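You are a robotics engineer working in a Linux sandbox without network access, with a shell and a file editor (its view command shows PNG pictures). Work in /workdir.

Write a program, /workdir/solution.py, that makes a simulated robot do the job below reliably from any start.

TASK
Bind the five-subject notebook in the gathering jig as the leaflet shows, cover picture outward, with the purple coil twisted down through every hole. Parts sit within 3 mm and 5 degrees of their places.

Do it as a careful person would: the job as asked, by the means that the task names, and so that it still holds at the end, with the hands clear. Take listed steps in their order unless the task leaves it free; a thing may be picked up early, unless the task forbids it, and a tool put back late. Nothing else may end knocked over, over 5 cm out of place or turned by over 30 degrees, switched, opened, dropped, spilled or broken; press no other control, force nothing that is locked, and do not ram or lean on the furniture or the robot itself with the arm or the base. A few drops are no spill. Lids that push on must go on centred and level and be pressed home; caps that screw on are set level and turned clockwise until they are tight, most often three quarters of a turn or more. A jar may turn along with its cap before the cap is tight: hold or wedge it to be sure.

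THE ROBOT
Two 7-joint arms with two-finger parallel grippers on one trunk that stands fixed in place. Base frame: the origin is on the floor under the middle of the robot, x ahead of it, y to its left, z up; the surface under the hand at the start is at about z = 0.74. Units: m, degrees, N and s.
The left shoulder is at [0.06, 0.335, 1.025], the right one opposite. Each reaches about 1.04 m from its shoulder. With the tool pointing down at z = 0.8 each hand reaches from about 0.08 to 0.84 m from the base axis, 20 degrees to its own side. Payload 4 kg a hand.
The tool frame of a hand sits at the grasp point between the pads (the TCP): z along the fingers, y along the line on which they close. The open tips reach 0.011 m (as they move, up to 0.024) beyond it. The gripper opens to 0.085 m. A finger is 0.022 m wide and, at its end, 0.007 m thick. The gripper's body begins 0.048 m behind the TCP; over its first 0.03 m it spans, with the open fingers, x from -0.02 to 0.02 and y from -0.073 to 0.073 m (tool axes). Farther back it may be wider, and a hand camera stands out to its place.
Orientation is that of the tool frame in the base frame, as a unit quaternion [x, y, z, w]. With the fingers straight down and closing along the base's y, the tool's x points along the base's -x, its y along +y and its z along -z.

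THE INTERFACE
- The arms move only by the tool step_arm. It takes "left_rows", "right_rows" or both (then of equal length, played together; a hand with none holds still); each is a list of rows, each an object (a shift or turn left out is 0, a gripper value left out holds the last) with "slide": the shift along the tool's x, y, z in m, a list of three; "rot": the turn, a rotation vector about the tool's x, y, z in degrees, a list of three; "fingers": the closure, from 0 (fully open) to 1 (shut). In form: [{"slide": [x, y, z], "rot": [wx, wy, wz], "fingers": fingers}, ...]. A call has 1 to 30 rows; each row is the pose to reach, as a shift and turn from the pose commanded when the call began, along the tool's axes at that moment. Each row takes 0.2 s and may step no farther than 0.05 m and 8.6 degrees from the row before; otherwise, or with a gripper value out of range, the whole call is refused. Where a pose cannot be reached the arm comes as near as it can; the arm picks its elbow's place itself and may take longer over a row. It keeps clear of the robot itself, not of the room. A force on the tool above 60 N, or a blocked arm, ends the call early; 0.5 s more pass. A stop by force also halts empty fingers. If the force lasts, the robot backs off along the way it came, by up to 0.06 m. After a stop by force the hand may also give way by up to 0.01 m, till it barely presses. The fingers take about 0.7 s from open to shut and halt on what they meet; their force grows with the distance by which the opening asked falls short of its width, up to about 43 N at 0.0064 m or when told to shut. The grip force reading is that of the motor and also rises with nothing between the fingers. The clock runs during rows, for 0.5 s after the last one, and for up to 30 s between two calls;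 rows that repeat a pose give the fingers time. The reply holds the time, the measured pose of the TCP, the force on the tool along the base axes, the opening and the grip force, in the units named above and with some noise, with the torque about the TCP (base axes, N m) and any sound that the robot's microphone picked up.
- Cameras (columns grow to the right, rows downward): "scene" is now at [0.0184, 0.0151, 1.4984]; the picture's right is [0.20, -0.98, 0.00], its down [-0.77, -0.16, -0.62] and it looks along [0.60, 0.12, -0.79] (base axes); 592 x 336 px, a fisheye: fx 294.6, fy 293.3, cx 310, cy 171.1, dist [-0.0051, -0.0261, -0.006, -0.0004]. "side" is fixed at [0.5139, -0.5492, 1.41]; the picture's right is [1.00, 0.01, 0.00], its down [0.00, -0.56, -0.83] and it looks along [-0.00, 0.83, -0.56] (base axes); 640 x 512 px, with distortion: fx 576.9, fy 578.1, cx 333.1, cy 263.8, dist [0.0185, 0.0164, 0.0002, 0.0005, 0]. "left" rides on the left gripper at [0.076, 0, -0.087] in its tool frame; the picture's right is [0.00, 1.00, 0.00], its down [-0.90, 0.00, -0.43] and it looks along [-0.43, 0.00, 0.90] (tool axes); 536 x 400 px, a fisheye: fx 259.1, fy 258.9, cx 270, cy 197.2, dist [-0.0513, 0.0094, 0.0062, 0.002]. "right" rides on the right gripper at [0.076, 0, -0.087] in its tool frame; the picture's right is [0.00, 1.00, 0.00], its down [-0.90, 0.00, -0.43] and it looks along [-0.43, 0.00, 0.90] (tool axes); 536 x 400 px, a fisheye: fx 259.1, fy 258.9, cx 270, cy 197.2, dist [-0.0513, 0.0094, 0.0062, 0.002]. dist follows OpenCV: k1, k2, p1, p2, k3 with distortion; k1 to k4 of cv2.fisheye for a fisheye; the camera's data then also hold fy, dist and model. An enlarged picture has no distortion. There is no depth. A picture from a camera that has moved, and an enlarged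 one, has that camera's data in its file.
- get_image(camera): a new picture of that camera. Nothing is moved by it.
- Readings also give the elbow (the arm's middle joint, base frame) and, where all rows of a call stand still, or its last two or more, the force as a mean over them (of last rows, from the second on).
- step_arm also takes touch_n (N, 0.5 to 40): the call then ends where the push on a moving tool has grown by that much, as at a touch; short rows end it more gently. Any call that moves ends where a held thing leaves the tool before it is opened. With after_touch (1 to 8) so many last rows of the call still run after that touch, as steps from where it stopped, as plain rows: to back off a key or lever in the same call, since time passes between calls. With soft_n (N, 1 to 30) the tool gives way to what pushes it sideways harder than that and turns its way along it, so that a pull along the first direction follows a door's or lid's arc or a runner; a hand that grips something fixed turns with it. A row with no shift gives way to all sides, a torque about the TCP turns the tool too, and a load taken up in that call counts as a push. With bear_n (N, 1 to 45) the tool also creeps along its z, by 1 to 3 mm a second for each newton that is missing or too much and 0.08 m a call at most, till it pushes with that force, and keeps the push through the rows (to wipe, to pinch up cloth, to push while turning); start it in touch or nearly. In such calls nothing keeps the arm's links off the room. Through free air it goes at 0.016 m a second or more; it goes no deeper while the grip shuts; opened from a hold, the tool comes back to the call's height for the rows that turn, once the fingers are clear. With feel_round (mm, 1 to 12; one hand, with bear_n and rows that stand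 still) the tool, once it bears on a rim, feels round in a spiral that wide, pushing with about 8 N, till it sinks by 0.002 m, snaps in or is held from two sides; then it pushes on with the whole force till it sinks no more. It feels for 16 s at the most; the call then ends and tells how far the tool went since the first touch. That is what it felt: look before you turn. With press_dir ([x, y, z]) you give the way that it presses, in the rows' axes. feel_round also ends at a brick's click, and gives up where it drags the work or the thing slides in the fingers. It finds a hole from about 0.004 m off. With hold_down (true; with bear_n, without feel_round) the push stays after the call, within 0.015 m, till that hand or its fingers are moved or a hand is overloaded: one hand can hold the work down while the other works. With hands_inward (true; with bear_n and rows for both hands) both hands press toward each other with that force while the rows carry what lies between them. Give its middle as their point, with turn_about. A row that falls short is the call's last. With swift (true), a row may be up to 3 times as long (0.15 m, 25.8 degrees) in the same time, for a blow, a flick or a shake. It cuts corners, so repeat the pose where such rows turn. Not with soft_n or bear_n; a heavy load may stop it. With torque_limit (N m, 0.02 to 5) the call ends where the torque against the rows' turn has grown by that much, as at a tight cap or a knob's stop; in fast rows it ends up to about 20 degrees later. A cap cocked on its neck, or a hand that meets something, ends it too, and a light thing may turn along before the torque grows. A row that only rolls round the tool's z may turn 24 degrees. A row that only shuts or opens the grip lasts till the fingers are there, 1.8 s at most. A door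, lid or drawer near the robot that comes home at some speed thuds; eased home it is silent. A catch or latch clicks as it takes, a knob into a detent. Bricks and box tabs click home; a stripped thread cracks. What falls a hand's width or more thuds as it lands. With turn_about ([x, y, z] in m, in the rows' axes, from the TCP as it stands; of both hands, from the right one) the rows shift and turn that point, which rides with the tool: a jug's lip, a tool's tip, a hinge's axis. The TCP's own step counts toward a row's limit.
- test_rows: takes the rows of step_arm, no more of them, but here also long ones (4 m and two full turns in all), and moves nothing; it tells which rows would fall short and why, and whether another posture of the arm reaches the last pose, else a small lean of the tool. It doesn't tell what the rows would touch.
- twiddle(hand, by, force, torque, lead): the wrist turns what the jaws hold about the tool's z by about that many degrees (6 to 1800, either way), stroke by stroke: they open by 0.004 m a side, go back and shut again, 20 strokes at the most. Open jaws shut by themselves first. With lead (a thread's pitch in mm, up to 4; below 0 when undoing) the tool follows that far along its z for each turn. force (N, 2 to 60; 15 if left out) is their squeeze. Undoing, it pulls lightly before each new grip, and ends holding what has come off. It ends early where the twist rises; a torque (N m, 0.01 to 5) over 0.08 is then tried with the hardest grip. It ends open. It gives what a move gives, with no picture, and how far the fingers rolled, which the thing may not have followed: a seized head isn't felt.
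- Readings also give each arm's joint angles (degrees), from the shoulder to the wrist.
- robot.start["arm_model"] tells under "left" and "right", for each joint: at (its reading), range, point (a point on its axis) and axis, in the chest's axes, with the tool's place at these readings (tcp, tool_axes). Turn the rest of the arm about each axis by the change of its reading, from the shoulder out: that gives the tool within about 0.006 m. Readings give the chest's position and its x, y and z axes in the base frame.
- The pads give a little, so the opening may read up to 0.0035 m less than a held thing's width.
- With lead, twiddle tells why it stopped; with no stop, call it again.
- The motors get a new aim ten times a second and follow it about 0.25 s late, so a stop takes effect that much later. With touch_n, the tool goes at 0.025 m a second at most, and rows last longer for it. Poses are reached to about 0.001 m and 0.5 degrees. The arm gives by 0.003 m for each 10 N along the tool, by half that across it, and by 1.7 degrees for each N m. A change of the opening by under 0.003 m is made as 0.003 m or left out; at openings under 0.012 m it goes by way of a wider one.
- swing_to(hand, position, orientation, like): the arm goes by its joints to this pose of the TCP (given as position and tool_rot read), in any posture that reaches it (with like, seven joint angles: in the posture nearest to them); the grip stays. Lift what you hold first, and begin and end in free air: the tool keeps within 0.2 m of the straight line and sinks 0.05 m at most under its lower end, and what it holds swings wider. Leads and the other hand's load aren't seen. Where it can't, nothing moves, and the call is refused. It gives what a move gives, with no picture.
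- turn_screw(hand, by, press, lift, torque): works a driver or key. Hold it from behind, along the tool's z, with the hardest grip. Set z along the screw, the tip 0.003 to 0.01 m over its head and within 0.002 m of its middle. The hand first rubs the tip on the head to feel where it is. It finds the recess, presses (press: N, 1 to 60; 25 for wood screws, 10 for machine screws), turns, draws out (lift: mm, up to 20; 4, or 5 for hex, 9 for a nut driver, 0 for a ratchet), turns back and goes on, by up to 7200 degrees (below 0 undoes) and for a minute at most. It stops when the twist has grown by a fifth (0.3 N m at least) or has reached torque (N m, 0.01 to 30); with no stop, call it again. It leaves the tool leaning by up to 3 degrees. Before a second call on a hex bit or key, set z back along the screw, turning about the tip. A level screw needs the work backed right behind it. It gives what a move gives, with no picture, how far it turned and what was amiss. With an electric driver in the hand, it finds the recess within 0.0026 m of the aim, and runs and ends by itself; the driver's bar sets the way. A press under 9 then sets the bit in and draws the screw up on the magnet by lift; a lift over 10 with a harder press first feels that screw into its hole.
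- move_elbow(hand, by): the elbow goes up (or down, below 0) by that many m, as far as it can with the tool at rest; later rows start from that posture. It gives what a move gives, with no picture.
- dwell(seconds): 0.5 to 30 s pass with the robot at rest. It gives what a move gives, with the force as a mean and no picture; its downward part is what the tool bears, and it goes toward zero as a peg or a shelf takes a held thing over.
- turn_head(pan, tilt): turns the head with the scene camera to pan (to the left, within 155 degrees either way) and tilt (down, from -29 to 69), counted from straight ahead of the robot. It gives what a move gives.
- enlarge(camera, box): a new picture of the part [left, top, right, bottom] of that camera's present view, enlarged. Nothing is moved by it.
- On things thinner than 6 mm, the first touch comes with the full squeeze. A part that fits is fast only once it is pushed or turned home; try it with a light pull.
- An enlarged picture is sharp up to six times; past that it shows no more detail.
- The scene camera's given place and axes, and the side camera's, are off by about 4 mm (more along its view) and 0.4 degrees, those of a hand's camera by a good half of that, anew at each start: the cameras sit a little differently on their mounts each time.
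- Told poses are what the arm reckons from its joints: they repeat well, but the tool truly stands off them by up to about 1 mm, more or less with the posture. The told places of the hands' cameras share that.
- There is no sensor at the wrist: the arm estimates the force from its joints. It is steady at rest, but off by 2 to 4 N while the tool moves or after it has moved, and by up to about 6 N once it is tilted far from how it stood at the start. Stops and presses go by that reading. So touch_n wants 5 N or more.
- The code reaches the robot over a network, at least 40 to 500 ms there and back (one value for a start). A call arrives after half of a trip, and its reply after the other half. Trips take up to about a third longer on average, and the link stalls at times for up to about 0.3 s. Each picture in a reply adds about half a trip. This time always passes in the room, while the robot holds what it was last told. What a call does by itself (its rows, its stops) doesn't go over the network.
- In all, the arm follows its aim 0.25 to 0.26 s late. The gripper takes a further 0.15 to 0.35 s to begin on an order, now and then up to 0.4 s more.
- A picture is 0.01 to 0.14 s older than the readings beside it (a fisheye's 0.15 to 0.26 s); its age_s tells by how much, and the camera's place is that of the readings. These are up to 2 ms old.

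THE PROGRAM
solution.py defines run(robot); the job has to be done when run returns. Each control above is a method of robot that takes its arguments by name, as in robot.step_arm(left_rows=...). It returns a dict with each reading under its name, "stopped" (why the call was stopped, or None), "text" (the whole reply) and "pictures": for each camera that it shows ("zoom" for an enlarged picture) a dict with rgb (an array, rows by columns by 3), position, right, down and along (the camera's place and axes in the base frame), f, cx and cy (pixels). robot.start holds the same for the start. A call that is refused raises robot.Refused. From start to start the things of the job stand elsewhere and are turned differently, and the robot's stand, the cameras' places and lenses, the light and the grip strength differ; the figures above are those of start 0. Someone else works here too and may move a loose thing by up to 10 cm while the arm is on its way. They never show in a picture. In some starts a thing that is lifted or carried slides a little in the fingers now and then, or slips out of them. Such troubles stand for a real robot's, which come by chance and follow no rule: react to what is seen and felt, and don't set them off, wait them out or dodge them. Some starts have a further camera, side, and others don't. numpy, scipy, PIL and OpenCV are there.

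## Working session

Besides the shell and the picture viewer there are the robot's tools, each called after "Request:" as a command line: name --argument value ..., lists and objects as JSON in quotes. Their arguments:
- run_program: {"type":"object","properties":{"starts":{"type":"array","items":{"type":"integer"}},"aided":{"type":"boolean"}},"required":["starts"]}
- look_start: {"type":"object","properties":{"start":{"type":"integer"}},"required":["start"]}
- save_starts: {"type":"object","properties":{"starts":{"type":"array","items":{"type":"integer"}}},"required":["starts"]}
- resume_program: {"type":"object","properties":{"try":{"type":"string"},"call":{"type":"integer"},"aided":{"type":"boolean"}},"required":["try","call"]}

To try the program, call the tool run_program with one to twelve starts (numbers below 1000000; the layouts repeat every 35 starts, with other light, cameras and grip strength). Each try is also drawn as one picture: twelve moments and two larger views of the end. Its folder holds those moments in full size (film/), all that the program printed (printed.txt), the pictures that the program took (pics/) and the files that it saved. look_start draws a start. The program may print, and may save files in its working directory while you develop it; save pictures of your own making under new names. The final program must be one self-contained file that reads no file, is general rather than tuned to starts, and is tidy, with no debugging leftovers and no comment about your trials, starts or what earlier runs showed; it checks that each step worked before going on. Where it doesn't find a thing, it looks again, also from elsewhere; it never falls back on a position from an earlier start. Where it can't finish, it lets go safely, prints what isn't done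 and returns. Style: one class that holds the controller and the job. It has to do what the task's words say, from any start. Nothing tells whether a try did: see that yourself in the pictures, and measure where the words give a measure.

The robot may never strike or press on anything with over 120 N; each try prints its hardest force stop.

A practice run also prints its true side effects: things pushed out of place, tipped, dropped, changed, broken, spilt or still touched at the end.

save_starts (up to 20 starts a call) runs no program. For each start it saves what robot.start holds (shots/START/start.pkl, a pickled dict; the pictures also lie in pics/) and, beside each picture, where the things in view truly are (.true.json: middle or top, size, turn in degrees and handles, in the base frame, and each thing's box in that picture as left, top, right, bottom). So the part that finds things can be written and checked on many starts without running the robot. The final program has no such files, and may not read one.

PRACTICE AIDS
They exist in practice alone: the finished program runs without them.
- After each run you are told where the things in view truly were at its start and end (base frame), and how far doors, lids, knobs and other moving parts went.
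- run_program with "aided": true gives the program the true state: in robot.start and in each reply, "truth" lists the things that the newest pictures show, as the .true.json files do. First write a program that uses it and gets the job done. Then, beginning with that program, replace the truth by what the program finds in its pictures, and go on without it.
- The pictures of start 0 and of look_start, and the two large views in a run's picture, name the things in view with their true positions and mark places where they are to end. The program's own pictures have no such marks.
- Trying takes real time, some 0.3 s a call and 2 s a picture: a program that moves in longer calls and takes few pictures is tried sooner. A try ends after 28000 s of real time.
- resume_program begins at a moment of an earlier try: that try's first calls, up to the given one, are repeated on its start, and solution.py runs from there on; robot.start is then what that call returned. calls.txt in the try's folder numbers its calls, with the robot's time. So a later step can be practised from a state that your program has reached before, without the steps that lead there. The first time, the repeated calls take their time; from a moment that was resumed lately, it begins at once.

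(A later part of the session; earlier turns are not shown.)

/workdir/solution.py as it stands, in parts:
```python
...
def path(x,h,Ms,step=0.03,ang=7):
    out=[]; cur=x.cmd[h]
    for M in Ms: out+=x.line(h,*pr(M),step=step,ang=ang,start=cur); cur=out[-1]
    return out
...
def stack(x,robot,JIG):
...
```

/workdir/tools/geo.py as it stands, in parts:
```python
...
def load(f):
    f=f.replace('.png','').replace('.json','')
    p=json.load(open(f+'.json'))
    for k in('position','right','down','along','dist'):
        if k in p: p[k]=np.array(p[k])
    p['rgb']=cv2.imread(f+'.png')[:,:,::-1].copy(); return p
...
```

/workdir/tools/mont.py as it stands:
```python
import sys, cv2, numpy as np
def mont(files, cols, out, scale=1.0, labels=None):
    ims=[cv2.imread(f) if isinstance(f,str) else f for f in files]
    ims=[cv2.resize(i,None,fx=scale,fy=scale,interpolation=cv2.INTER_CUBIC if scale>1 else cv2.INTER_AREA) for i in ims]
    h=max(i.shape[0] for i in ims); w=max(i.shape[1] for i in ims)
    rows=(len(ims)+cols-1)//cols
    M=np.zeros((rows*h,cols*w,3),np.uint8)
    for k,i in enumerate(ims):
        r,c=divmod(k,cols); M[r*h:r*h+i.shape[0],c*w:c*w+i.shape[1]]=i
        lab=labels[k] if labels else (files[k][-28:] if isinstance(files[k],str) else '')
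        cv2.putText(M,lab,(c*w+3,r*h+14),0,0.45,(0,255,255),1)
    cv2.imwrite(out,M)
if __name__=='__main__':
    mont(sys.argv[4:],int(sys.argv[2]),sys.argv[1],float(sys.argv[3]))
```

View /workdir/v/a.png

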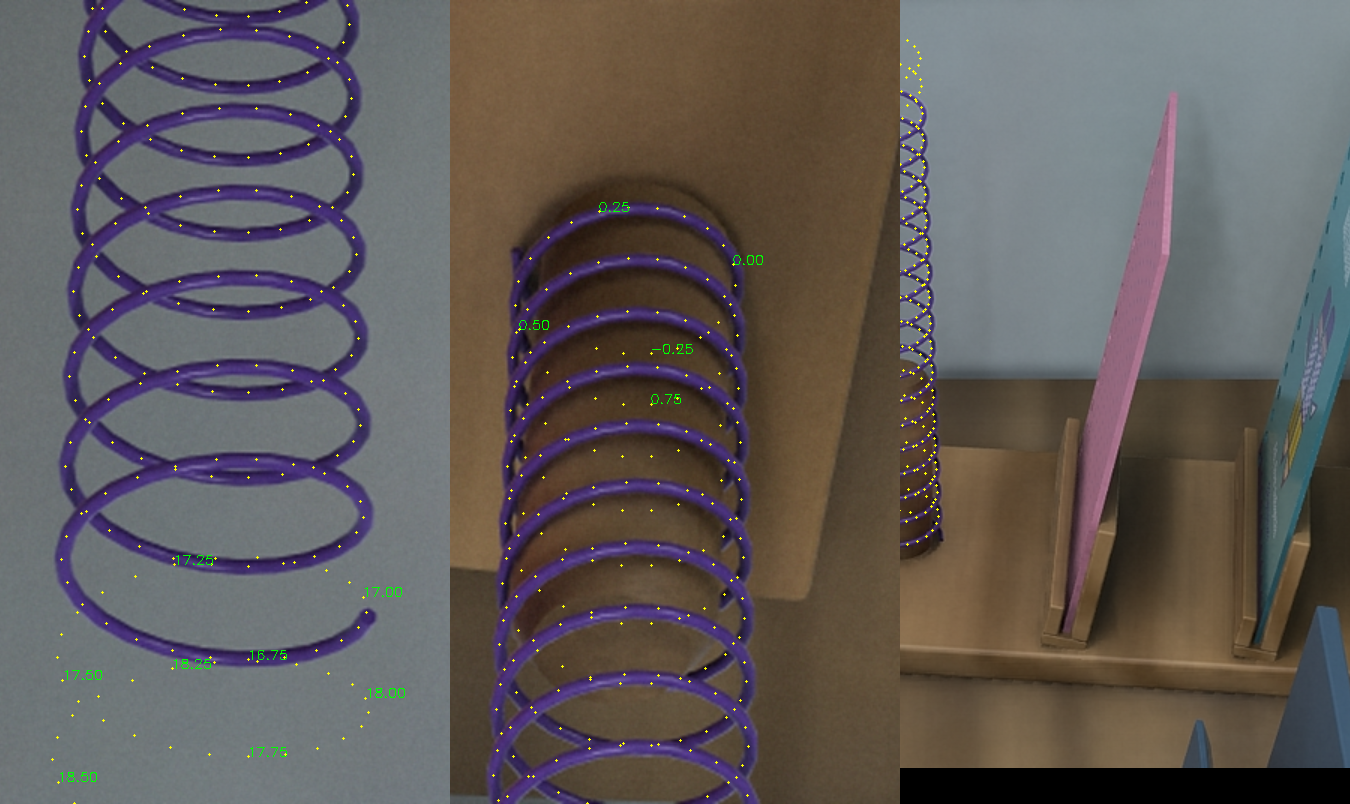

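```bash
mkdir -p /workdir/src; cd /workdir/src; cat > 10_head.py <<'E'
"""Gathers the five-subject notebook in its jig and twists the coil down through the holes.

Poses are 4 x 4 matrices in the base frame; lengths are in metres, angles in degrees. The frames
of the jig, the racks and the sheets have x toward their back, y to their left and z up.
"""
import itertools

import cv2
import numpy as np
from scipy.spatial import ConvexHull
from scipy.spatial.transform import Rotation

HANDS = ("left", "right")
inv = np.linalg.inv


# ---------------------------------------------------------------- geometry

def shift(x=0.0, y=0.0, z=0.0):
    matrix = np.eye(4)
    matrix[:3, 3] = x, y, z
    return matrix


def twist(vector):
    """The pose given by a shift and a rotation vector (radians)."""
    matrix = shift(*vector[:3])
    matrix[:3, :3] = cv2.Rodrigues(np.array(vector[3:], float))[0]
    return matrix


def untwist(matrix):
    return np.r_[matrix[:3, 3], Rotation.from_matrix(matrix[:3, :3]).as_rotvec()]


def turn(x=0.0, y=0.0, z=0.0):
    return twist(np.radians([0, 0, 0, x, y, z]))


def frame(origin, x_axis, z_axis):
    """The pose at origin with that z axis and its x axis as near as may be to x_axis."""
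    z = np.array(z_axis, float) / np.linalg.norm(z_axis)
    y = np.cross(z, x_axis)
    y /= np.linalg.norm(y)
    matrix = shift(*origin)
    matrix[:3, :3] = np.stack([np.cross(y, z), y, z], 1)
    return matrix


def moved(matrix, points):
    return np.asarray(points) @ matrix[:3, :3].T + matrix[:3, 3]


def apart(a, b):
    """The distance and the angle between two poses."""
    gap = untwist(inv(a) @ b)
    return np.linalg.norm(gap[:3]), np.degrees(np.linalg.norm(gap[3:]))


def between(start, goals, step, angle):
    """Poses from start through all goals, at most that step and that angle apart."""
    poses = []
    for goal in goals:
        distance, turned = apart(start, goal)
        count = int(max(distance / step, turned / angle)) + 1
        gap = untwist(inv(start) @ goal)
        poses += [start @ twist(gap * (i + 1) / count) for i in range(count)]
        start = goal
    return poses


def prism(profile, y0, y1, place=np.eye(4)):
    """The corners of a convex (x, z) profile drawn out along y."""
    return moved(place, [(x, y, z) for y in (y0, y1) for x, z in profile])


def box(x0, x1, y0, y1, z0, z1, place=np.eye(4)):
    return prism([(x0, z0), (x1, z0), (x1, z1), (x0, z1)], y0, y1, place)


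def planes_of(corners):
    return np.unique(np.round(ConvexHull(corners).equations, 7), axis=0)


def circle(radius, count, place):
    angles = np.linspace(0, 2 * np.pi, count + 1)
    return moved(place, np.stack([np.cos(angles), np.sin(angles), 0 * angles], 1) * radius)


def shape(prisms, markings=(), spacing=0.003):
    """Points along the edges of some prisms and along marked lines, with their tangents, the
    normals of the two faces that meet at each, and the prisms as solids."""
    points, tangents, faces, solids = [], [], [], []

    def sample(a, b, normals):
        length = np.linalg.norm(b - a)
        count = max(1, int(length / spacing))
        points.extend(a + (b - a) * (i + 0.5) / count for i in range(count))
        tangents.extend([(b - a) / length] * count)
        faces.extend([normals] * count)

    for corners in prisms:
        planes = planes_of(corners)
        solids.append(planes)
        n = len(corners) // 2
        for i in range(n):
            j = (i + 1) % n
            for a, b in corners[[(i, j), (n + i, n + j), (i, n + i)], :]:
                nearest = np.argsort(np.abs(planes @ np.r_[(a + b) / 2, 1]))
                sample(a, b, planes[nearest[:2], :3])
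    for line in markings:
        for a, b in zip(line, line[1:]):
            sample(a, b, np.zeros((2, 3)))
    return {"points": np.array(points), "tangents": np.array(tangents), "faces": np.array(faces),
            "solids": solids, "wire": False}


def blocked(points, eye, solids):
    """Which points have one of the solids between them and the eye."""
    hidden = np.zeros(len(points), bool)
    for planes in solids:
        depth = points @ planes[:, :3].T + planes[:, 3] + 0.0003
        slope = (eye - points) @ planes[:, :3].T
        reach = -depth / np.where(slope == 0, 1e-12, slope)
        enters = np.where(slope < 0, reach, 0).max(1).clip(0)
        leaves = np.where(slope >= 0, reach, 1).min(1).clip(None, 1)
        hidden |= enters < leaves
    return hidden


# ---------------------------------------------------------------- the things of the job

LEAN = 10.0                        # the pocket of the jig and the slots of the racks lean back
WIDTH, HEIGHT = 0.105, 0.148       # of every sheet
HOLE_Y, TOP_HOLE, HOLES = 0.0447, 0.1410, 15
PITCH, COIL_RADIUS, TURNS = 0.00965, 0.01385, 17.5
COIL_LENGTH = PITCH * TURNS
THICKNESS = {"back board": 0.0018, "green": 0.0024, "blue": 0.0024, "pink": 0.0024,
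             "yellow": 0.0024, "white": 0.0024, "cover": 0.0018}
ORDER = tuple(THICKNESS)           # as the leaflet shows them, from the back to the front
STACK = sum(THICKNESS.values())

TILTED = turn(y=LEAN)
POCKET = TILTED @ shift(-0.005, -0.0031, 0.030)      # middle of the back wall's foot, for a sheet
POCKET_DEPTH, FRONT_WALL, PAD = 0.0173, 0.0593, -0.013
SPINE = shift(-STACK / 2, HOLE_Y + 0.0126, 0)        # the axis of the bound coil, in the pocket


def jig_shape():
    fence = [(-0.06, 0.03), (-0.0556, 0.03), (-0.0556, 0.0995), (-0.0584, 0.1044), (-0.06, 0.1044)]
    front = [(-0.0284, 0.03), (-0.0223, 0.03), (-0.0223, 0.0809), (-0.0263, 0.0893),
             (-0.0284, 0.0893)]
    prisms = [box(-0.0547, 0.0547, -0.087, 0.087, 0, 0.006),
              box(-0.005, 0.0007, -0.06, 0.0277, 0.03, 0.1339, TILTED),
              prism(front, -0.06, 0.0277, TILTED),
              box(-0.0284, 0.0007, -0.06, 0.0338, 0.0242, 0.03, TILTED),
              prism(fence, 0.005, 0.0224, TILTED @ turn(z=90)),
              box(-0.0317, 0.0057, 0.0342, 0.0738, 0.014, 0.017, TILTED)]
    label = np.array([(-0.0508, -0.0473), (-0.0347, -0.0473), (-0.0347, 0.0426),
                      (-0.0508, 0.0426), (-0.0508, -0.0473)])
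    screws = [circle(0.0046, 8, shift(x, y, 0.0065))
              for x in (-0.045, 0.045) for y in (-0.0777, 0.0777)]
    return shape(prisms, [np.c_[label, [0.0063] * 5]] + screws)


def sheet_shape(thickness):
    """A sheet, or a stack of them, whose origin is the middle of its lower back edge."""
    holes = [circle(0.0025, 6, shift(-thickness, HOLE_Y, TOP_HOLE - i * PITCH) @ turn(y=90))
             for i in range(HOLES)]
    return shape([box(-thickness, 0, -WIDTH / 2, WIDTH / 2, 0, HEIGHT)], holes)


def helix(turns):
    """Points and tangents of the coil's wire; its lower tip lies on the x axis."""
    angle = 2 * np.pi * np.asarray(turns, float)
    cos, sin = COIL_RADIUS * np.cos(angle), COIL_RADIUS * np.sin(angle)
    tangents = np.stack([-sin, cos, 0 * angle + PITCH / (2 * np.pi)], 1)
    return (np.stack([cos, sin, PITCH * angle / (2 * np.pi)], 1),
            tangents / np.linalg.norm(tangents, axis=1, keepdims=True))


def coil_shape():
    points, tangents = helix(np.arange(0.05, TURNS, 0.05))
    return {"points": points, "tangents": tangents, "solids": [], "wire": True}


def screwed(degrees):
    """The coil's motion when it is turned clockwise, and so downward, in its own track."""
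    return shift(z=-PITCH * degrees / 360) @ turn(z=-degrees)


JIG, COIL = jig_shape(), coil_shape()
E
cat > 20_vision.py <<'E'


# ---------------------------------------------------------------- pictures

def pixels(shot, points):
    """Where points given in the camera's axes fall in its picture."""
    x, y, z = np.moveaxis(points, -1, 0)
    if shot.get("model") == "fisheye":
        radius = np.hypot(x, y) + 1e-9
        angle = np.arctan2(radius, z)
        scale = angle * np.polyval(np.r_[shot["dist"][::-1], 1], angle * angle) / radius
    else:
        scale = 1 / np.maximum(z, 1e-3)
    return np.stack([shot["f"] * x * scale + shot["cx"],
                     shot.get("fy", shot["f"]) * y * scale + shot["cy"]], -1)


def sampled(image, where):
    where = where.astype(np.float32)
    return cv2.remap(image, where[..., 0], where[..., 1], cv2.INTER_LINEAR,
                     borderMode=cv2.BORDER_REPLICATE)


def tones(rgb):
    """Brightness, red over blue, and red and blue over green, as logarithms."""
    red, green, blue = np.moveaxis(np.log(cv2.GaussianBlur(np.float32(rgb), (0, 0), 0.8) + 20), 2, 0)
    return np.dstack([(red + green + blue) / 3, red - blue, red + blue - 2 * green])


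def profiles(shot, centres, normals, offsets):
    """The tones across lines in a picture, averaged a little along them."""
    across = centres[:, None] + offsets[:, None] * normals[:, None]
    along = (normals[:, ::-1] * [1, -1])[:, None]
    return sum(sampled(shot["tones"], across + k * along) for k in (-2, -1, 0, 1, 2)) / 5


def find_marks(shot, centres, normals, reach, wire):
    """How far along each normal the clearest edge lies, and how clear it is (0 to 1). With wire,
    a width in pixels, it looks for a purple line instead."""
    side = max(3, round(2 * wire)) if wire else 1
    count = int(2 * reach) + side + 2
    offsets = np.arange(-count, count + 1) / 2
    tone = profiles(shot, centres, normals, offsets)
    if wire:
        purple = cv2.GaussianBlur(np.ascontiguousarray(tone[..., 2]), (0, 1), wire / 2)
        strength = purple[:, side:-side] - (purple[:, :-2 * side] + purple[:, 2 * side:]) / 2
    else:
        strength = np.linalg.norm((tone[:, 2:] - tone[:, :-2]) * [1.5, 1.5, 1.0], axis=2)
    offsets = offsets[side + 1:-side - 1]
    before, middle, after = strength[:, :-2], strength[:, 1:-1], strength[:, 2:]
    score = middle * np.exp(-(offsets / reach) ** 2) * ((middle > before) & (middle >= after))
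    best = np.arange(len(centres)), score.argmax(1)
    bend = np.minimum(before[best] - 2 * middle[best] + after[best], -1e-9)
    found = offsets[best[1]] + np.clip((before[best] - after[best]) / (4 * bend), -0.5, 0.5)
    return found, np.clip((middle[best] - 0.04) / 0.16, 0, 1) * (score[best] > 0)


def body(form, pose, give=(0, 0, 0, 0, 0, 0)):
    """A shape at a pose, which a fit may change by about give (mm and degrees, in its axes)."""
    return dict(form, pose=pose, give=np.r_[np.array(give[:3]) / 1000, np.radians(give[3:])])


def in_view(shot, eye, thing, others, outline=False):
    """The points of a body that a camera at eye sees: their numbers, their pixels, the normals
    of their lines in the picture and the pixels to a metre there."""
    local = inv(eye) @ thing["pose"]
    points = moved(local, thing["points"])
    centres = pixels(shot, points)
    along = pixels(shot, moved(local, thing["points"] + 1e-4 * thing["tangents"])) - centres
    length = np.linalg.norm(along, axis=1) + 1e-12
    scale = shot["f"] / np.maximum(points[:, 2], 1e-3)
    size = np.array(shot["rgb"].shape[1::-1])
    seen = (length > 3e-5 * scale) & (centres > 5).all(1) & (centres < size - 6).all(1)
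    if outline and not thing["wire"]:
        sight = thing["points"] - inv(local)[:3, 3]
        seen &= np.einsum("nfi,ni->nf", thing["faces"], sight).prod(1) < 0
    for other in others:
        into = inv(other["pose"])
        seen[seen] = ~blocked(moved(into @ thing["pose"], thing["points"][seen]),
                              moved(into, eye[:3, 3]), other["solids"])
    normals = along[:, ::-1] * [-1, 1] / length[:, None]
    return np.flatnonzero(seen), centres[seen], normals[seen], scale[seen]


def fit(shots, things, reaches, screens=(), mounts=None):
    """Moves the bodies, and the cameras by their give, till the bodies' edges lie on those in
    the pictures. reaches (mm) tells how far edges are looked for, round by round; screens only
    hide things. With mounts, a give for each camera, their shared errors are fitted and returned.
    Each body gets its new pose and, as support, the share of its points that met an edge."""
    mounts = mounts or {}
    gives = [item["give"] for item in things + shots] + list(mounts.values())
    prior = 1 / np.maximum(np.concatenate(gives), 1e-8) ** 2
    change = np.zeros((len(gives), 6))
    starts = [thing["pose"] for thing in things]
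    slots = [[len(things) + i] + [len(things) + len(shots) + k
                                  for k, name in enumerate(mounts) if name == shot["camera"]]
             for i, shot in enumerate(shots)]

    def eye(i):
        return shots[i]["eye"] @ twist(change[slots[i]].sum(0))

    for reach in reaches:
        marks, met = [], np.zeros((len(things), 2))
        for (i, shot), (j, thing) in itertools.product(enumerate(shots), enumerate(things)):
            seen, centres, normals, scale = in_view(shot, eye(i), thing, things + list(screens),
                                                    outline=reach > 1.2)
            if len(seen) < 4:
                continue
            per_mm = np.median(scale) / 1000
            found, clear = find_marks(shot, centres, normals, max(1.5, reach * per_mm),
                                      1.4 * per_mm * thing["wire"])
            marks.append((i, j, thing["points"][seen], normals, centres + normals * found[:, None],
                          scale, clear / (1 + 1 / per_mm) ** 2))
            met[j] += np.sum((clear > 0.05) & (np.abs(found) < 0.6 + 0.3 * per_mm)), len(seen)
        for _ in range(3):
            normal, slope = np.diag(prior), prior * change.ravel()
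            for i, j, points, normals, targets, scale, weight in marks:
                local = inv(eye(i)) @ things[j]["pose"]
                at = moved(local, points)
                error = ((pixels(shots[i], at) - targets) * normals).sum(1) / scale
                push = np.c_[normals, -(normals * at[:, :2]).sum(1) / at[:, 2]]
                own = push @ local[:3, :3]
                rates = np.zeros((len(points),) + change.shape)
                rates[:, j] = np.c_[own, np.cross(points, own)]
                rates[:, slots[i]] = -np.c_[push, np.cross(at, push)][:, None]
                rates = rates.reshape(len(points), -1)
                weight = weight / (1 + (error / (0.0003 * reach)) ** 2) / (0.0006 * reach) ** 2
                normal += rates.T @ (rates * weight[:, None])
                slope += rates.T @ (error * weight)
            change -= np.linalg.solve(normal, slope).reshape(change.shape)
            for thing, start, step in zip(things, starts, change):
                thing["pose"] = start @ twist(step)
    for thing, (hits, count) in zip(things, met):
        thing["support"] = hits / max(count, 30)
    for i, shot in enumerate(shots):
        shot["eye"] = eye(i)
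    return dict(zip(mounts, map(twist, change[len(things) + len(shots):])))


def wire_strength(shots, pose, turns, screens=()):
    """How clearly the pictures show the coil's wire at these turns; nan where none sees it."""
    points, tangents = helix(turns)
    wire = dict(COIL, pose=pose, points=points, tangents=tangents)
    total, count = np.zeros(len(points)), np.zeros(len(points))
    for shot in shots:
        seen, centres, normals, scale = in_view(shot, shot["eye"], wire, screens)
        if len(seen):
            width = max(1.5, 0.0014 * np.median(scale))
            purple = profiles(shot, centres, normals, np.array([-width, 0, width]))[..., 2]
            total[seen] += np.clip(purple[:, 1] - purple[:, ::2].mean(1), -0.1, 0.4)
            count[seen] += 1
    return total / np.where(count > 0, count, np.nan)
E
cat > 30_robot.py <<'E'


# ---------------------------------------------------------------- the robot

TIP = 0.024                        # how far the shut fingers reach beyond the TCP
OPENING, WRIST, ARM_REACH = 0.085, 0.3095, 0.735
HAND_CAMERA = frame((0.076, 0, -0.087), (0, 1, 0), (-0.431, 0, 0.902))
MOUNT_GIVE = np.r_[[0.003] * 3, np.radians([0.3] * 3)]
SHOT_GIVE = np.r_[[0.0003] * 3, np.radians([0.06] * 3)]
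HAND_BALLS = np.array([            # centre (tool axes) and radius of balls that cover the hand
    (0, 0.04, -0.05, 0.027), (0, -0.04, -0.05, 0.027), (0, 0, -0.09, 0.042), (0, 0, -0.135, 0.048),
    (0.082, 0, -0.099, 0.021), (-0.05, 0, -0.1, 0.028), (0.058, 0.025, -0.15, 0.028),
    (0.058, -0.025, -0.15, 0.028), (0, 0, -0.19, 0.05), (0, 0, -0.25, 0.05)])


class Binder:
    """The controller of the two arms and their cameras, and the job that it does with them."""

    def __init__(self, robot):
        self.robot = robot
        self.reading = robot.start
        self.arms = {hand: self.arm_model(hand) for hand in HANDS}
        self.aim = {hand: self.tool(hand) for hand in HANDS}
        self.lens = dict(robot.start["pictures"])
        self.mount = {camera: np.eye(4) for camera in HANDS + ("scene",)}
        self.jig = None
        self.racks = {}
        self.gathered = []
        self.held = None

    # ------------------------------------------------------------ kinematics

    def arm_model(self, hand):
        model = self.reading["arm_model"][hand]
        chest = shift(*self.reading["chest position"])
        axes = np.array(model["axis"])
        return {"zero": np.radians(model["at"]), "range": np.radians(model["range"]),
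                "points": moved(chest, model["point"]),
                "axes": axes / np.linalg.norm(axes, axis=1, keepdims=True),
                "tool": chest @ frame(model["tcp"], model["tool_axes"][0], model["tool_axes"][2])}

    def tool(self, hand):
        pose = shift(*self.reading[hand + "_position"])
        pose[:3, :3] = Rotation.from_quat(self.reading[hand + "_tool_rot"]).as_matrix()
        return pose

    def joints(self, hand):
        return np.radians(self.reading[hand + "_joint angles"])

    def opening(self, hand):
        return self.reading[hand + "_gripper_width"]

    def chain(self, hand, joints):
        """The tool's pose and the joints' points and axes in a posture."""
        arm = self.arms[hand]
        spin, offset, points, axes = np.eye(3), np.zeros(3), [], []
        for point, axis, angle in zip(arm["points"], arm["axes"], joints - arm["zero"]):
            points.append(spin @ point + offset)
            axes.append(spin @ axis)
            spin = spin @ cv2.Rodrigues(axis * angle)[0]
            offset = points[-1] - spin @ point
        pose = shift(*offset)
        pose[:3, :3] = spin
        return pose @ arm["tool"], np.array(points), np.array(axes)

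    def solve(self, hand, joints, goal, rounds=2):
        """The posture in which the arm gets to a near pose: it moves its joints the least."""
        for _ in range(rounds):
            pose, points, axes = self.chain(hand, joints)
            error = np.r_[goal[:3, 3] - pose[:3, 3], untwist(goal @ inv(pose))[3:]]
            rates = np.c_[np.cross(axes, pose[:3, 3] - points), axes]
            joints = joints + rates @ np.linalg.solve(rates.T @ rates + 1e-4 * np.eye(6), error)
        return joints

    def postures(self, hand, goal):
        """Postures with the elbow up that reach a pose, the elbow swung in or out."""
        arm = self.arms[hand]
        wrist = moved(goal, (0, 0, -WRIST)) - arm["points"][1]
        heading = np.arctan2(wrist[1], wrist[0]) * np.sign(arm["axes"][0, 2])
        found = []
        for swivel in (0, 25, -25, 50, -50):
            joints = np.radians([0, 35, swivel, 65, 0, 70, 0]) + heading * np.eye(7)[0]
            across = (inv(self.chain(hand, joints)[0]) @ goal)[:3, 0]
            joints[6] = np.arctan2(across[1], across[0]) * (arm["axes"][6] @ arm["tool"][:3, 2])
            for pose in between(self.chain(hand, joints)[0], [goal], 0.06, 15):
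                joints = self.solve(hand, joints, pose)
            joints = (self.solve(hand, joints, goal, 4) + np.pi) % (2 * np.pi) - np.pi
            if apart(self.chain(hand, joints)[0], goal)[0] < 0.001:
                found.append(joints)
        return found

    # ------------------------------------------------------------ moving

    def follow(self, hand, poses, opening=None, **options):
        """Plays poses as rows and tells whether they all ran."""
        while poses:
            start, rows = self.aim[hand], []
            for pose in poses[:30]:
                gap = untwist(inv(start) @ pose)
                if rows and np.linalg.norm(gap[3:]) > 2.9:
                    break
                rows.append({"slide": gap[:3].tolist(), "rot": np.degrees(gap[3:]).tolist()})
                if opening is not None:
                    rows[-1]["fingers"] = float(np.clip(1 - opening / OPENING, 0, 1))
            self.reading = self.robot.step_arm(**{hand + "_rows": rows}, **options)
            self.aim[hand], poses = poses[len(rows) - 1], poses[len(rows):]
            distance, angle = apart(self.aim[hand], self.tool(hand))
            if self.reading["stopped"] or distance > 0.008 or angle > 4:
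                self.aim[hand] = self.tool(hand)
                return False
        return True

    def move(self, hand, *goals, step=0.03, opening=None, **options):
        """Goes straight from goal to goal and comes to rest."""
        poses = between(self.aim[hand], goals, step, min(7, 250 * step))
        return self.follow(hand, poses + poses[-1:], opening, **options)

    def grip(self, hand, opening):
        self.follow(hand, [self.aim[hand]], opening)

    def swing(self, hand, goal, joints):
        self.reading = self.robot.swing_to(
            hand=hand, position=goal[:3, 3].tolist(), like=np.degrees(joints).tolist(),
            orientation=Rotation.from_matrix(goal[:3, :3]).as_quat().tolist())
        self.aim[hand] = self.tool(hand) if self.reading["stopped"] else goal
        return not self.reading["stopped"]

    # ------------------------------------------------------------ looking

    def shot(self, camera, picture):
        eye = frame(picture["position"], picture["right"], picture["along"]) @ self.mount[camera]
        return dict(picture, camera=camera, eye=eye, tones=tones(picture["rgb"]), give=SHOT_GIVE)

    def look(self, camera):
        self.lens[camera] = self.robot.get_image(camera=camera)["pictures"][camera]
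        return self.shot(camera, self.lens[camera])

    def zoom(self, camera, points):
        """An enlarged picture that just holds these points."""
        lens = self.lens[camera]
        if camera in HANDS:
            eye = self.tool(camera) @ HAND_CAMERA
        else:
            eye = frame(lens["position"], lens["right"], lens["along"])
        where = pixels(lens, moved(inv(eye @ self.mount[camera]), points))
        size = np.array(lens["rgb"].shape[1::-1])
        half = np.clip(np.ptp(where, axis=0).max() / 2 + 5, size[0] / 13, size[1] / 2)
        middle = np.clip((where.min(0) + where.max(0)) / 2, half, size - half)
        reply = self.robot.enlarge(camera=camera,
                                   box=[int(v) for v in np.r_[middle - half, middle + half]])
        return self.shot(camera, reply["pictures"]["zoom"])

    @staticmethod
    def viewpoint(target, distance, heading, dip, roll=0):
        """The tool pose whose camera looks at target from that far, toward that heading and that
        many degrees off straight down; with no roll the fingers lie beyond the target."""
        eye = shift(*target) @ turn(z=heading) @ turn(y=180 - dip) @ turn(z=90 + roll)
        return eye @ shift(z=-distance) @ inv(HAND_CAMERA)
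E
cat > dev.py <<'E'


import pickle
np.set_printoptions(precision=4, suppress=True, linewidth=170)
def show(b, h, tag=''):
    l=b.reading; print(tag,h[0],l['time_s'],l[h+'_position'],'F',l[h+'_contact_force'],'T',l[h+'_ft_torque'],'w',l[h+'_gripper_width'],'j7',l[h+'_joint angles'][6],l['stopped'] or '')
def mm(M): v=untwist(M); return np.round(np.r_[v[:3]*1000,np.degrees(v[3:])],2)
def overlay(shots, things, name=None, screens=(), scale=1.3):
    ims=[]
    for s in shots:
        im=cv2.resize(np.ascontiguousarray(s['rgb'][:,:,::-1]),None,fx=scale,fy=scale,interpolation=cv2.INTER_CUBIC); im=(255*(im/255.)**.75).astype(np.uint8)
        for t,c in zip(things,[(0,0,255),(0,255,0),(0,255,255),(255,0,255),(255,255,0)]*3):
            for u,v in (in_view(s,s['eye'],t,list(things)+list(screens))[1]+.5)*scale-.5: cv2.circle(im,(int(u+.5),int(v+.5)),1,c,-1)
        ims.append(im)
    H=max(i.shape[0] for i in ims); M=np.concatenate([np.pad(i,((0,H-i.shape[0]),(0,0),(0,0))) for i in ims],1)
    if name: cv2.imwrite(name,M)
    return M
def dump(name,obj):
    def strip(o):
        if isinstance(o,dict): return {k:strip(v) for k,v in o.items() if k!='tones'}
        if isinstance(o,(list,tuple)): return [strip(v) for v in o]
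        return o
    pickle.dump(strip(obj),open(name,'wb'))
def undump(name):
    def fill(o):
        if isinstance(o,dict):
            o={k:fill(v) for k,v in o.items()}
            if 'rgb' in o: o['tones']=tones(o['rgb'])
        elif isinstance(o,list): o=[fill(v) for v in o]
        return o
    return fill(pickle.load(open(name,'rb')))
def resumed(robot,start):
    st=pickle.load(open(f'/workdir/shots/{start}/start.pkl','rb')); s=dict(robot.start); s['arm_model']=st['arm_model']; s['pictures']=st['pictures']
    class R:
        Refused=robot.Refused
        def __getattr__(_,k): return getattr(robot,k)
    r=R(); r.start=s; return Binder(r)
E
cat > x1.py <<'E'
def run(robot):
    b=resumed(robot,6); b.look('scene')
    J=shift(.5584,.1921,.74); c=moved(J,(0,0,.06)); JB=moved(J,box(-.055,.055,-.088,.088,0,.01)); JB=np.r_[JB,moved(J@POCKET,box(0,0,-.053,.053,0,.148))]
    shots=[b.zoom('scene',JB)]
    for h,views in (('left',[(0,30,-60),(0,25,60),(-90,30,0),(90,25,0)]),('right',[(90,35,0),(45,30,180),(90,30,180),(30,35,90)])):
        for hd,dip,roll in views:
            M=b.viewpoint(c,.33,hd,dip,roll); qs=b.postures(h,M)
            qs=[q for q in qs if b.chain(h,q)[1][3][1]<.44 and abs(q[6])<3 and abs(q[5])<2]
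            print(h,hd,M[:3,3],len(qs))
            if not qs: continue
            b.swing(h,M,qs[0]); b.grip(h,.085); shots.append(b.zoom(h,JB))
        if h=='left':
            C=np.array([.422,.357,.837]); CB=C+box(-.02,.02,-.02,.02,-.09,.09); cs=[]
            for hd,dip in((90,45),(150,40)):
                M=b.viewpoint(C,.3,hd,dip); b.swing(h,M,b.postures(h,M)[0]); b.grip(h,.085); cs.append(b.zoom(h,CB))
            M=frame((.33,.27,1.12),(0,-1,0),(0,0,-1)); b.swing(h,M,b.postures(h,M)[0])
    M=frame((.36,-.2,1.1),(0,-1,0),(0,0,-1)); b.swing('right',M,b.postures('right',M)[0])
    dump('d1.pkl',dict(shots=shots,cs=cs))
E
cat 10_head.py 20_vision.py 30_robot.py dev.py x1.py > ../solution.py; cd ..; python3 -c "
import solution as s, numpy as np
print(s.Binder.viewpoint((.6,.1,.8),.3,0,25.5)); print(len(s.JIG['points']))"
```

```text
[[-1.     -0.     -0.0007  0.5468]
 [-0.      1.     -0.      0.1   ]
 [ 0.0007 -0.     -1.      0.9837]
 [ 0.      0.      0.      1.    ]]
1356
```

Request:
resume_program --try "runs/006_start6" --call 108

```text
start 6: the program ran to its end; ended at 343 s after 34 calls; force stops 0; side effects: none; picture: runs/007_start6/film.png
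truly, at the start (base frame, m): back board middle [0.565, -0.041, 0.829], turned -82.0 degrees; punched section middle [0.619, 0.389, 0.829], turned -81.0 degrees; punched section middle [0.688, -0.024, 0.829], turned -82.0 degrees; punched section middle [0.497, 0.369, 0.829], turned -81.0 degrees; punched section middle [0.504, -0.05, 0.829], turned -82.0 degrees; punched section middle [0.627, -0.032, 0.829], turned -82.0 degrees; front cover middle [0.559, 0.379, 0.829], turned -81.0 degrees; short binding coil middle [0.422, 0.357, 0.837], turned -81.0 degrees; collating rack middle [0.518, 0.372, 0.78], turned -81.0 degrees; sample board middle [0.463, -0.178, 0.755], turned -90.0 degrees; collating rack middle [0.586, -0.038, 0.77], turned -82.0 degrees; sample board middle [0.463, -0.26, 0.755], turned -90.0 degrees; sample board middle [0.619, -0.178, 0.755], turned -91.0 degrees; drying rack middle [0.541, -0.26, 0.747], turned -90.0 degrees; sample board middle [0.619, -0.26, 0.755], turned -89.0 degrees; sample board middle [0.463, -0.342, 0.755], turned -91.0 degrees
truly, at the end (base frame, m): back board middle [0.57, 0.19, 0.843], turned -90.0 degrees; punched section middle [0.568, 0.19, 0.843], turned -90.0 degrees; punched section middle [0.566, 0.19, 0.844], turned -90.0 degrees; punched section middle [0.563, 0.19, 0.844], turned -90.0 degrees; punched section middle [0.561, 0.19, 0.845], turned -90.0 degrees; punched section middle [0.559, 0.19, 0.845], turned -90.0 degrees; front cover middle [0.556, 0.189, 0.845], turned -90.0 degrees; short binding coil middle [0.422, 0.357, 0.837], turned -81.0 degrees; sample board middle [0.463, -0.178, 0.755], turned -90.0 degrees; sample board middle [0.463, -0.26, 0.755], turned -90.0 degrees; sample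 board middle [0.463, -0.342, 0.755], turned -91.0 degrees; drying rack middle [0.541, -0.26, 0.747], turned -90.0 degrees; collating rack middle [0.518, 0.372, 0.78], turned -81.0 degrees; sample board middle [0.619, -0.178, 0.755], turned -91.0 degrees; sample board middle [0.619, -0.26, 0.755], turned -89.0 degrees; collating rack middle [0.586, -0.038, 0.77], turned -82.0 degrees
left 0 [0.4625 0.219  0.9972] 5
left 0 [0.48   0.1652 1.0048] 3
left -90 [0.5584 0.2746 1.005 ] 5
left 90 [0.5584 0.1278 1.0114] 5
right 90 [0.5584 0.0921 0.997 ] 5
right 45 [0.462  0.0957 0.9739] 5
right 90 [0.5584 0.0558 0.9739] 5
right 30 [0.4653 0.1025 0.9792] 5
```

```bash
cd /workdir; ls runs runs/007_start6; cat > tools/t7.py <<'E'
import sys; sys.path.insert(0,'/workdir'); sys.path.insert(0,'/workdir/tools')
from solution import *
import time
d=undump('/workdir/runs/007_start6/d1.pkl'); shots=d['shots']
J=shift(.5584,.1921,.74)
def both(J):
    s=sheet_shape(STACK); return s
# jig and stack as one body
def join(a,b,M):
    return dict(points=np.r_[a['points'],moved(M,b['points'])],tangents=np.r_[a['tangents'],b['tangents']@M[:3,:3].T],faces=np.r_[a['faces'],b['faces']@M[:3,:3].T],solids=a['solids']+[p@inv(M) for p in b['solids']],wire=False)
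F=join(JIG,sheet_shape(STACK),POCKET)
out=[]
for cam in('left','right','scene'):
    t=time.time()
    S=[s for s in shots if s['camera']==cam]
    j=body(F,J,(10,10,1,.1,.1,2) if cam!='scene' else (0,)*6)
    m=fit(S,[j],[8,6,4,3,2,1.2,.8,.6],mounts={cam:MOUNT_GIVE*(2 if cam=='scene' else 1)})
    print(cam,mm(j['pose']),mm(m[cam]),j['support'],time.time()-t)
    j['give']*=0
    st=body(sheet_shape(STACK),j['pose']@POCKET,(2,2,2,1,1,1)); jj=body(JIG,j['pose'])
    fit(S,[jj,st],[1.2,.8,.6]); print('   stack in pocket',mm(inv(j['pose']@POCKET)@st['pose']),st['support'],jj['support'])
    out+=[overlay([s],[jj,st],scale=1) for s in S[:3:2]]
    if cam=='left': ML=m[cam]
from mont import mont
mont(out,3,'/workdir/v/a.png')
np.save('/workdir/tools/ml6.npy',ML)
E
python3 tools/t7.py
```

```text
runs:
002_start0
003_start0
004_start0
005_start6
006_start6
007_start6

runs/007_start6:
calls.txt
d1.pkl
film
film.png
pics
printed.txt
solution.py
left [556.52 191.48 740.21  -0.12   0.01   0.02] [ 0.86  0.82 -1.65 -0.11 -0.11  0.18] 0.8157894736842105 0.17987799644470215
   stack in pocket [ 0.02  0.33 -0.37  0.12  0.01 -0.07] 0.9057301293900185 0.7984745082296266
right [557.48 192.49 739.35   0.03   0.01  -0.02] [-0.74  1.6  -1.29 -0.05  0.12  0.22] 0.8213306753052579 0.17687368392944336
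   stack in pocket [ 0.19  0.65 -0.21  0.19 -0.04  0.03] 0.9014634146341464 0.7972027972027972
scene [558.4 192.1 740.   -0.   -0.   -0. ] [ 4.51 -2.25  3.08  0.06  0.04 -0.3 ] 0.719281663516068 0.04081845283508301
   stack in pocket [ 1.05  0.63 -0.57  0.15 -0.15 -0.  ] 0.9407407407407408 0.6705128205128205
```

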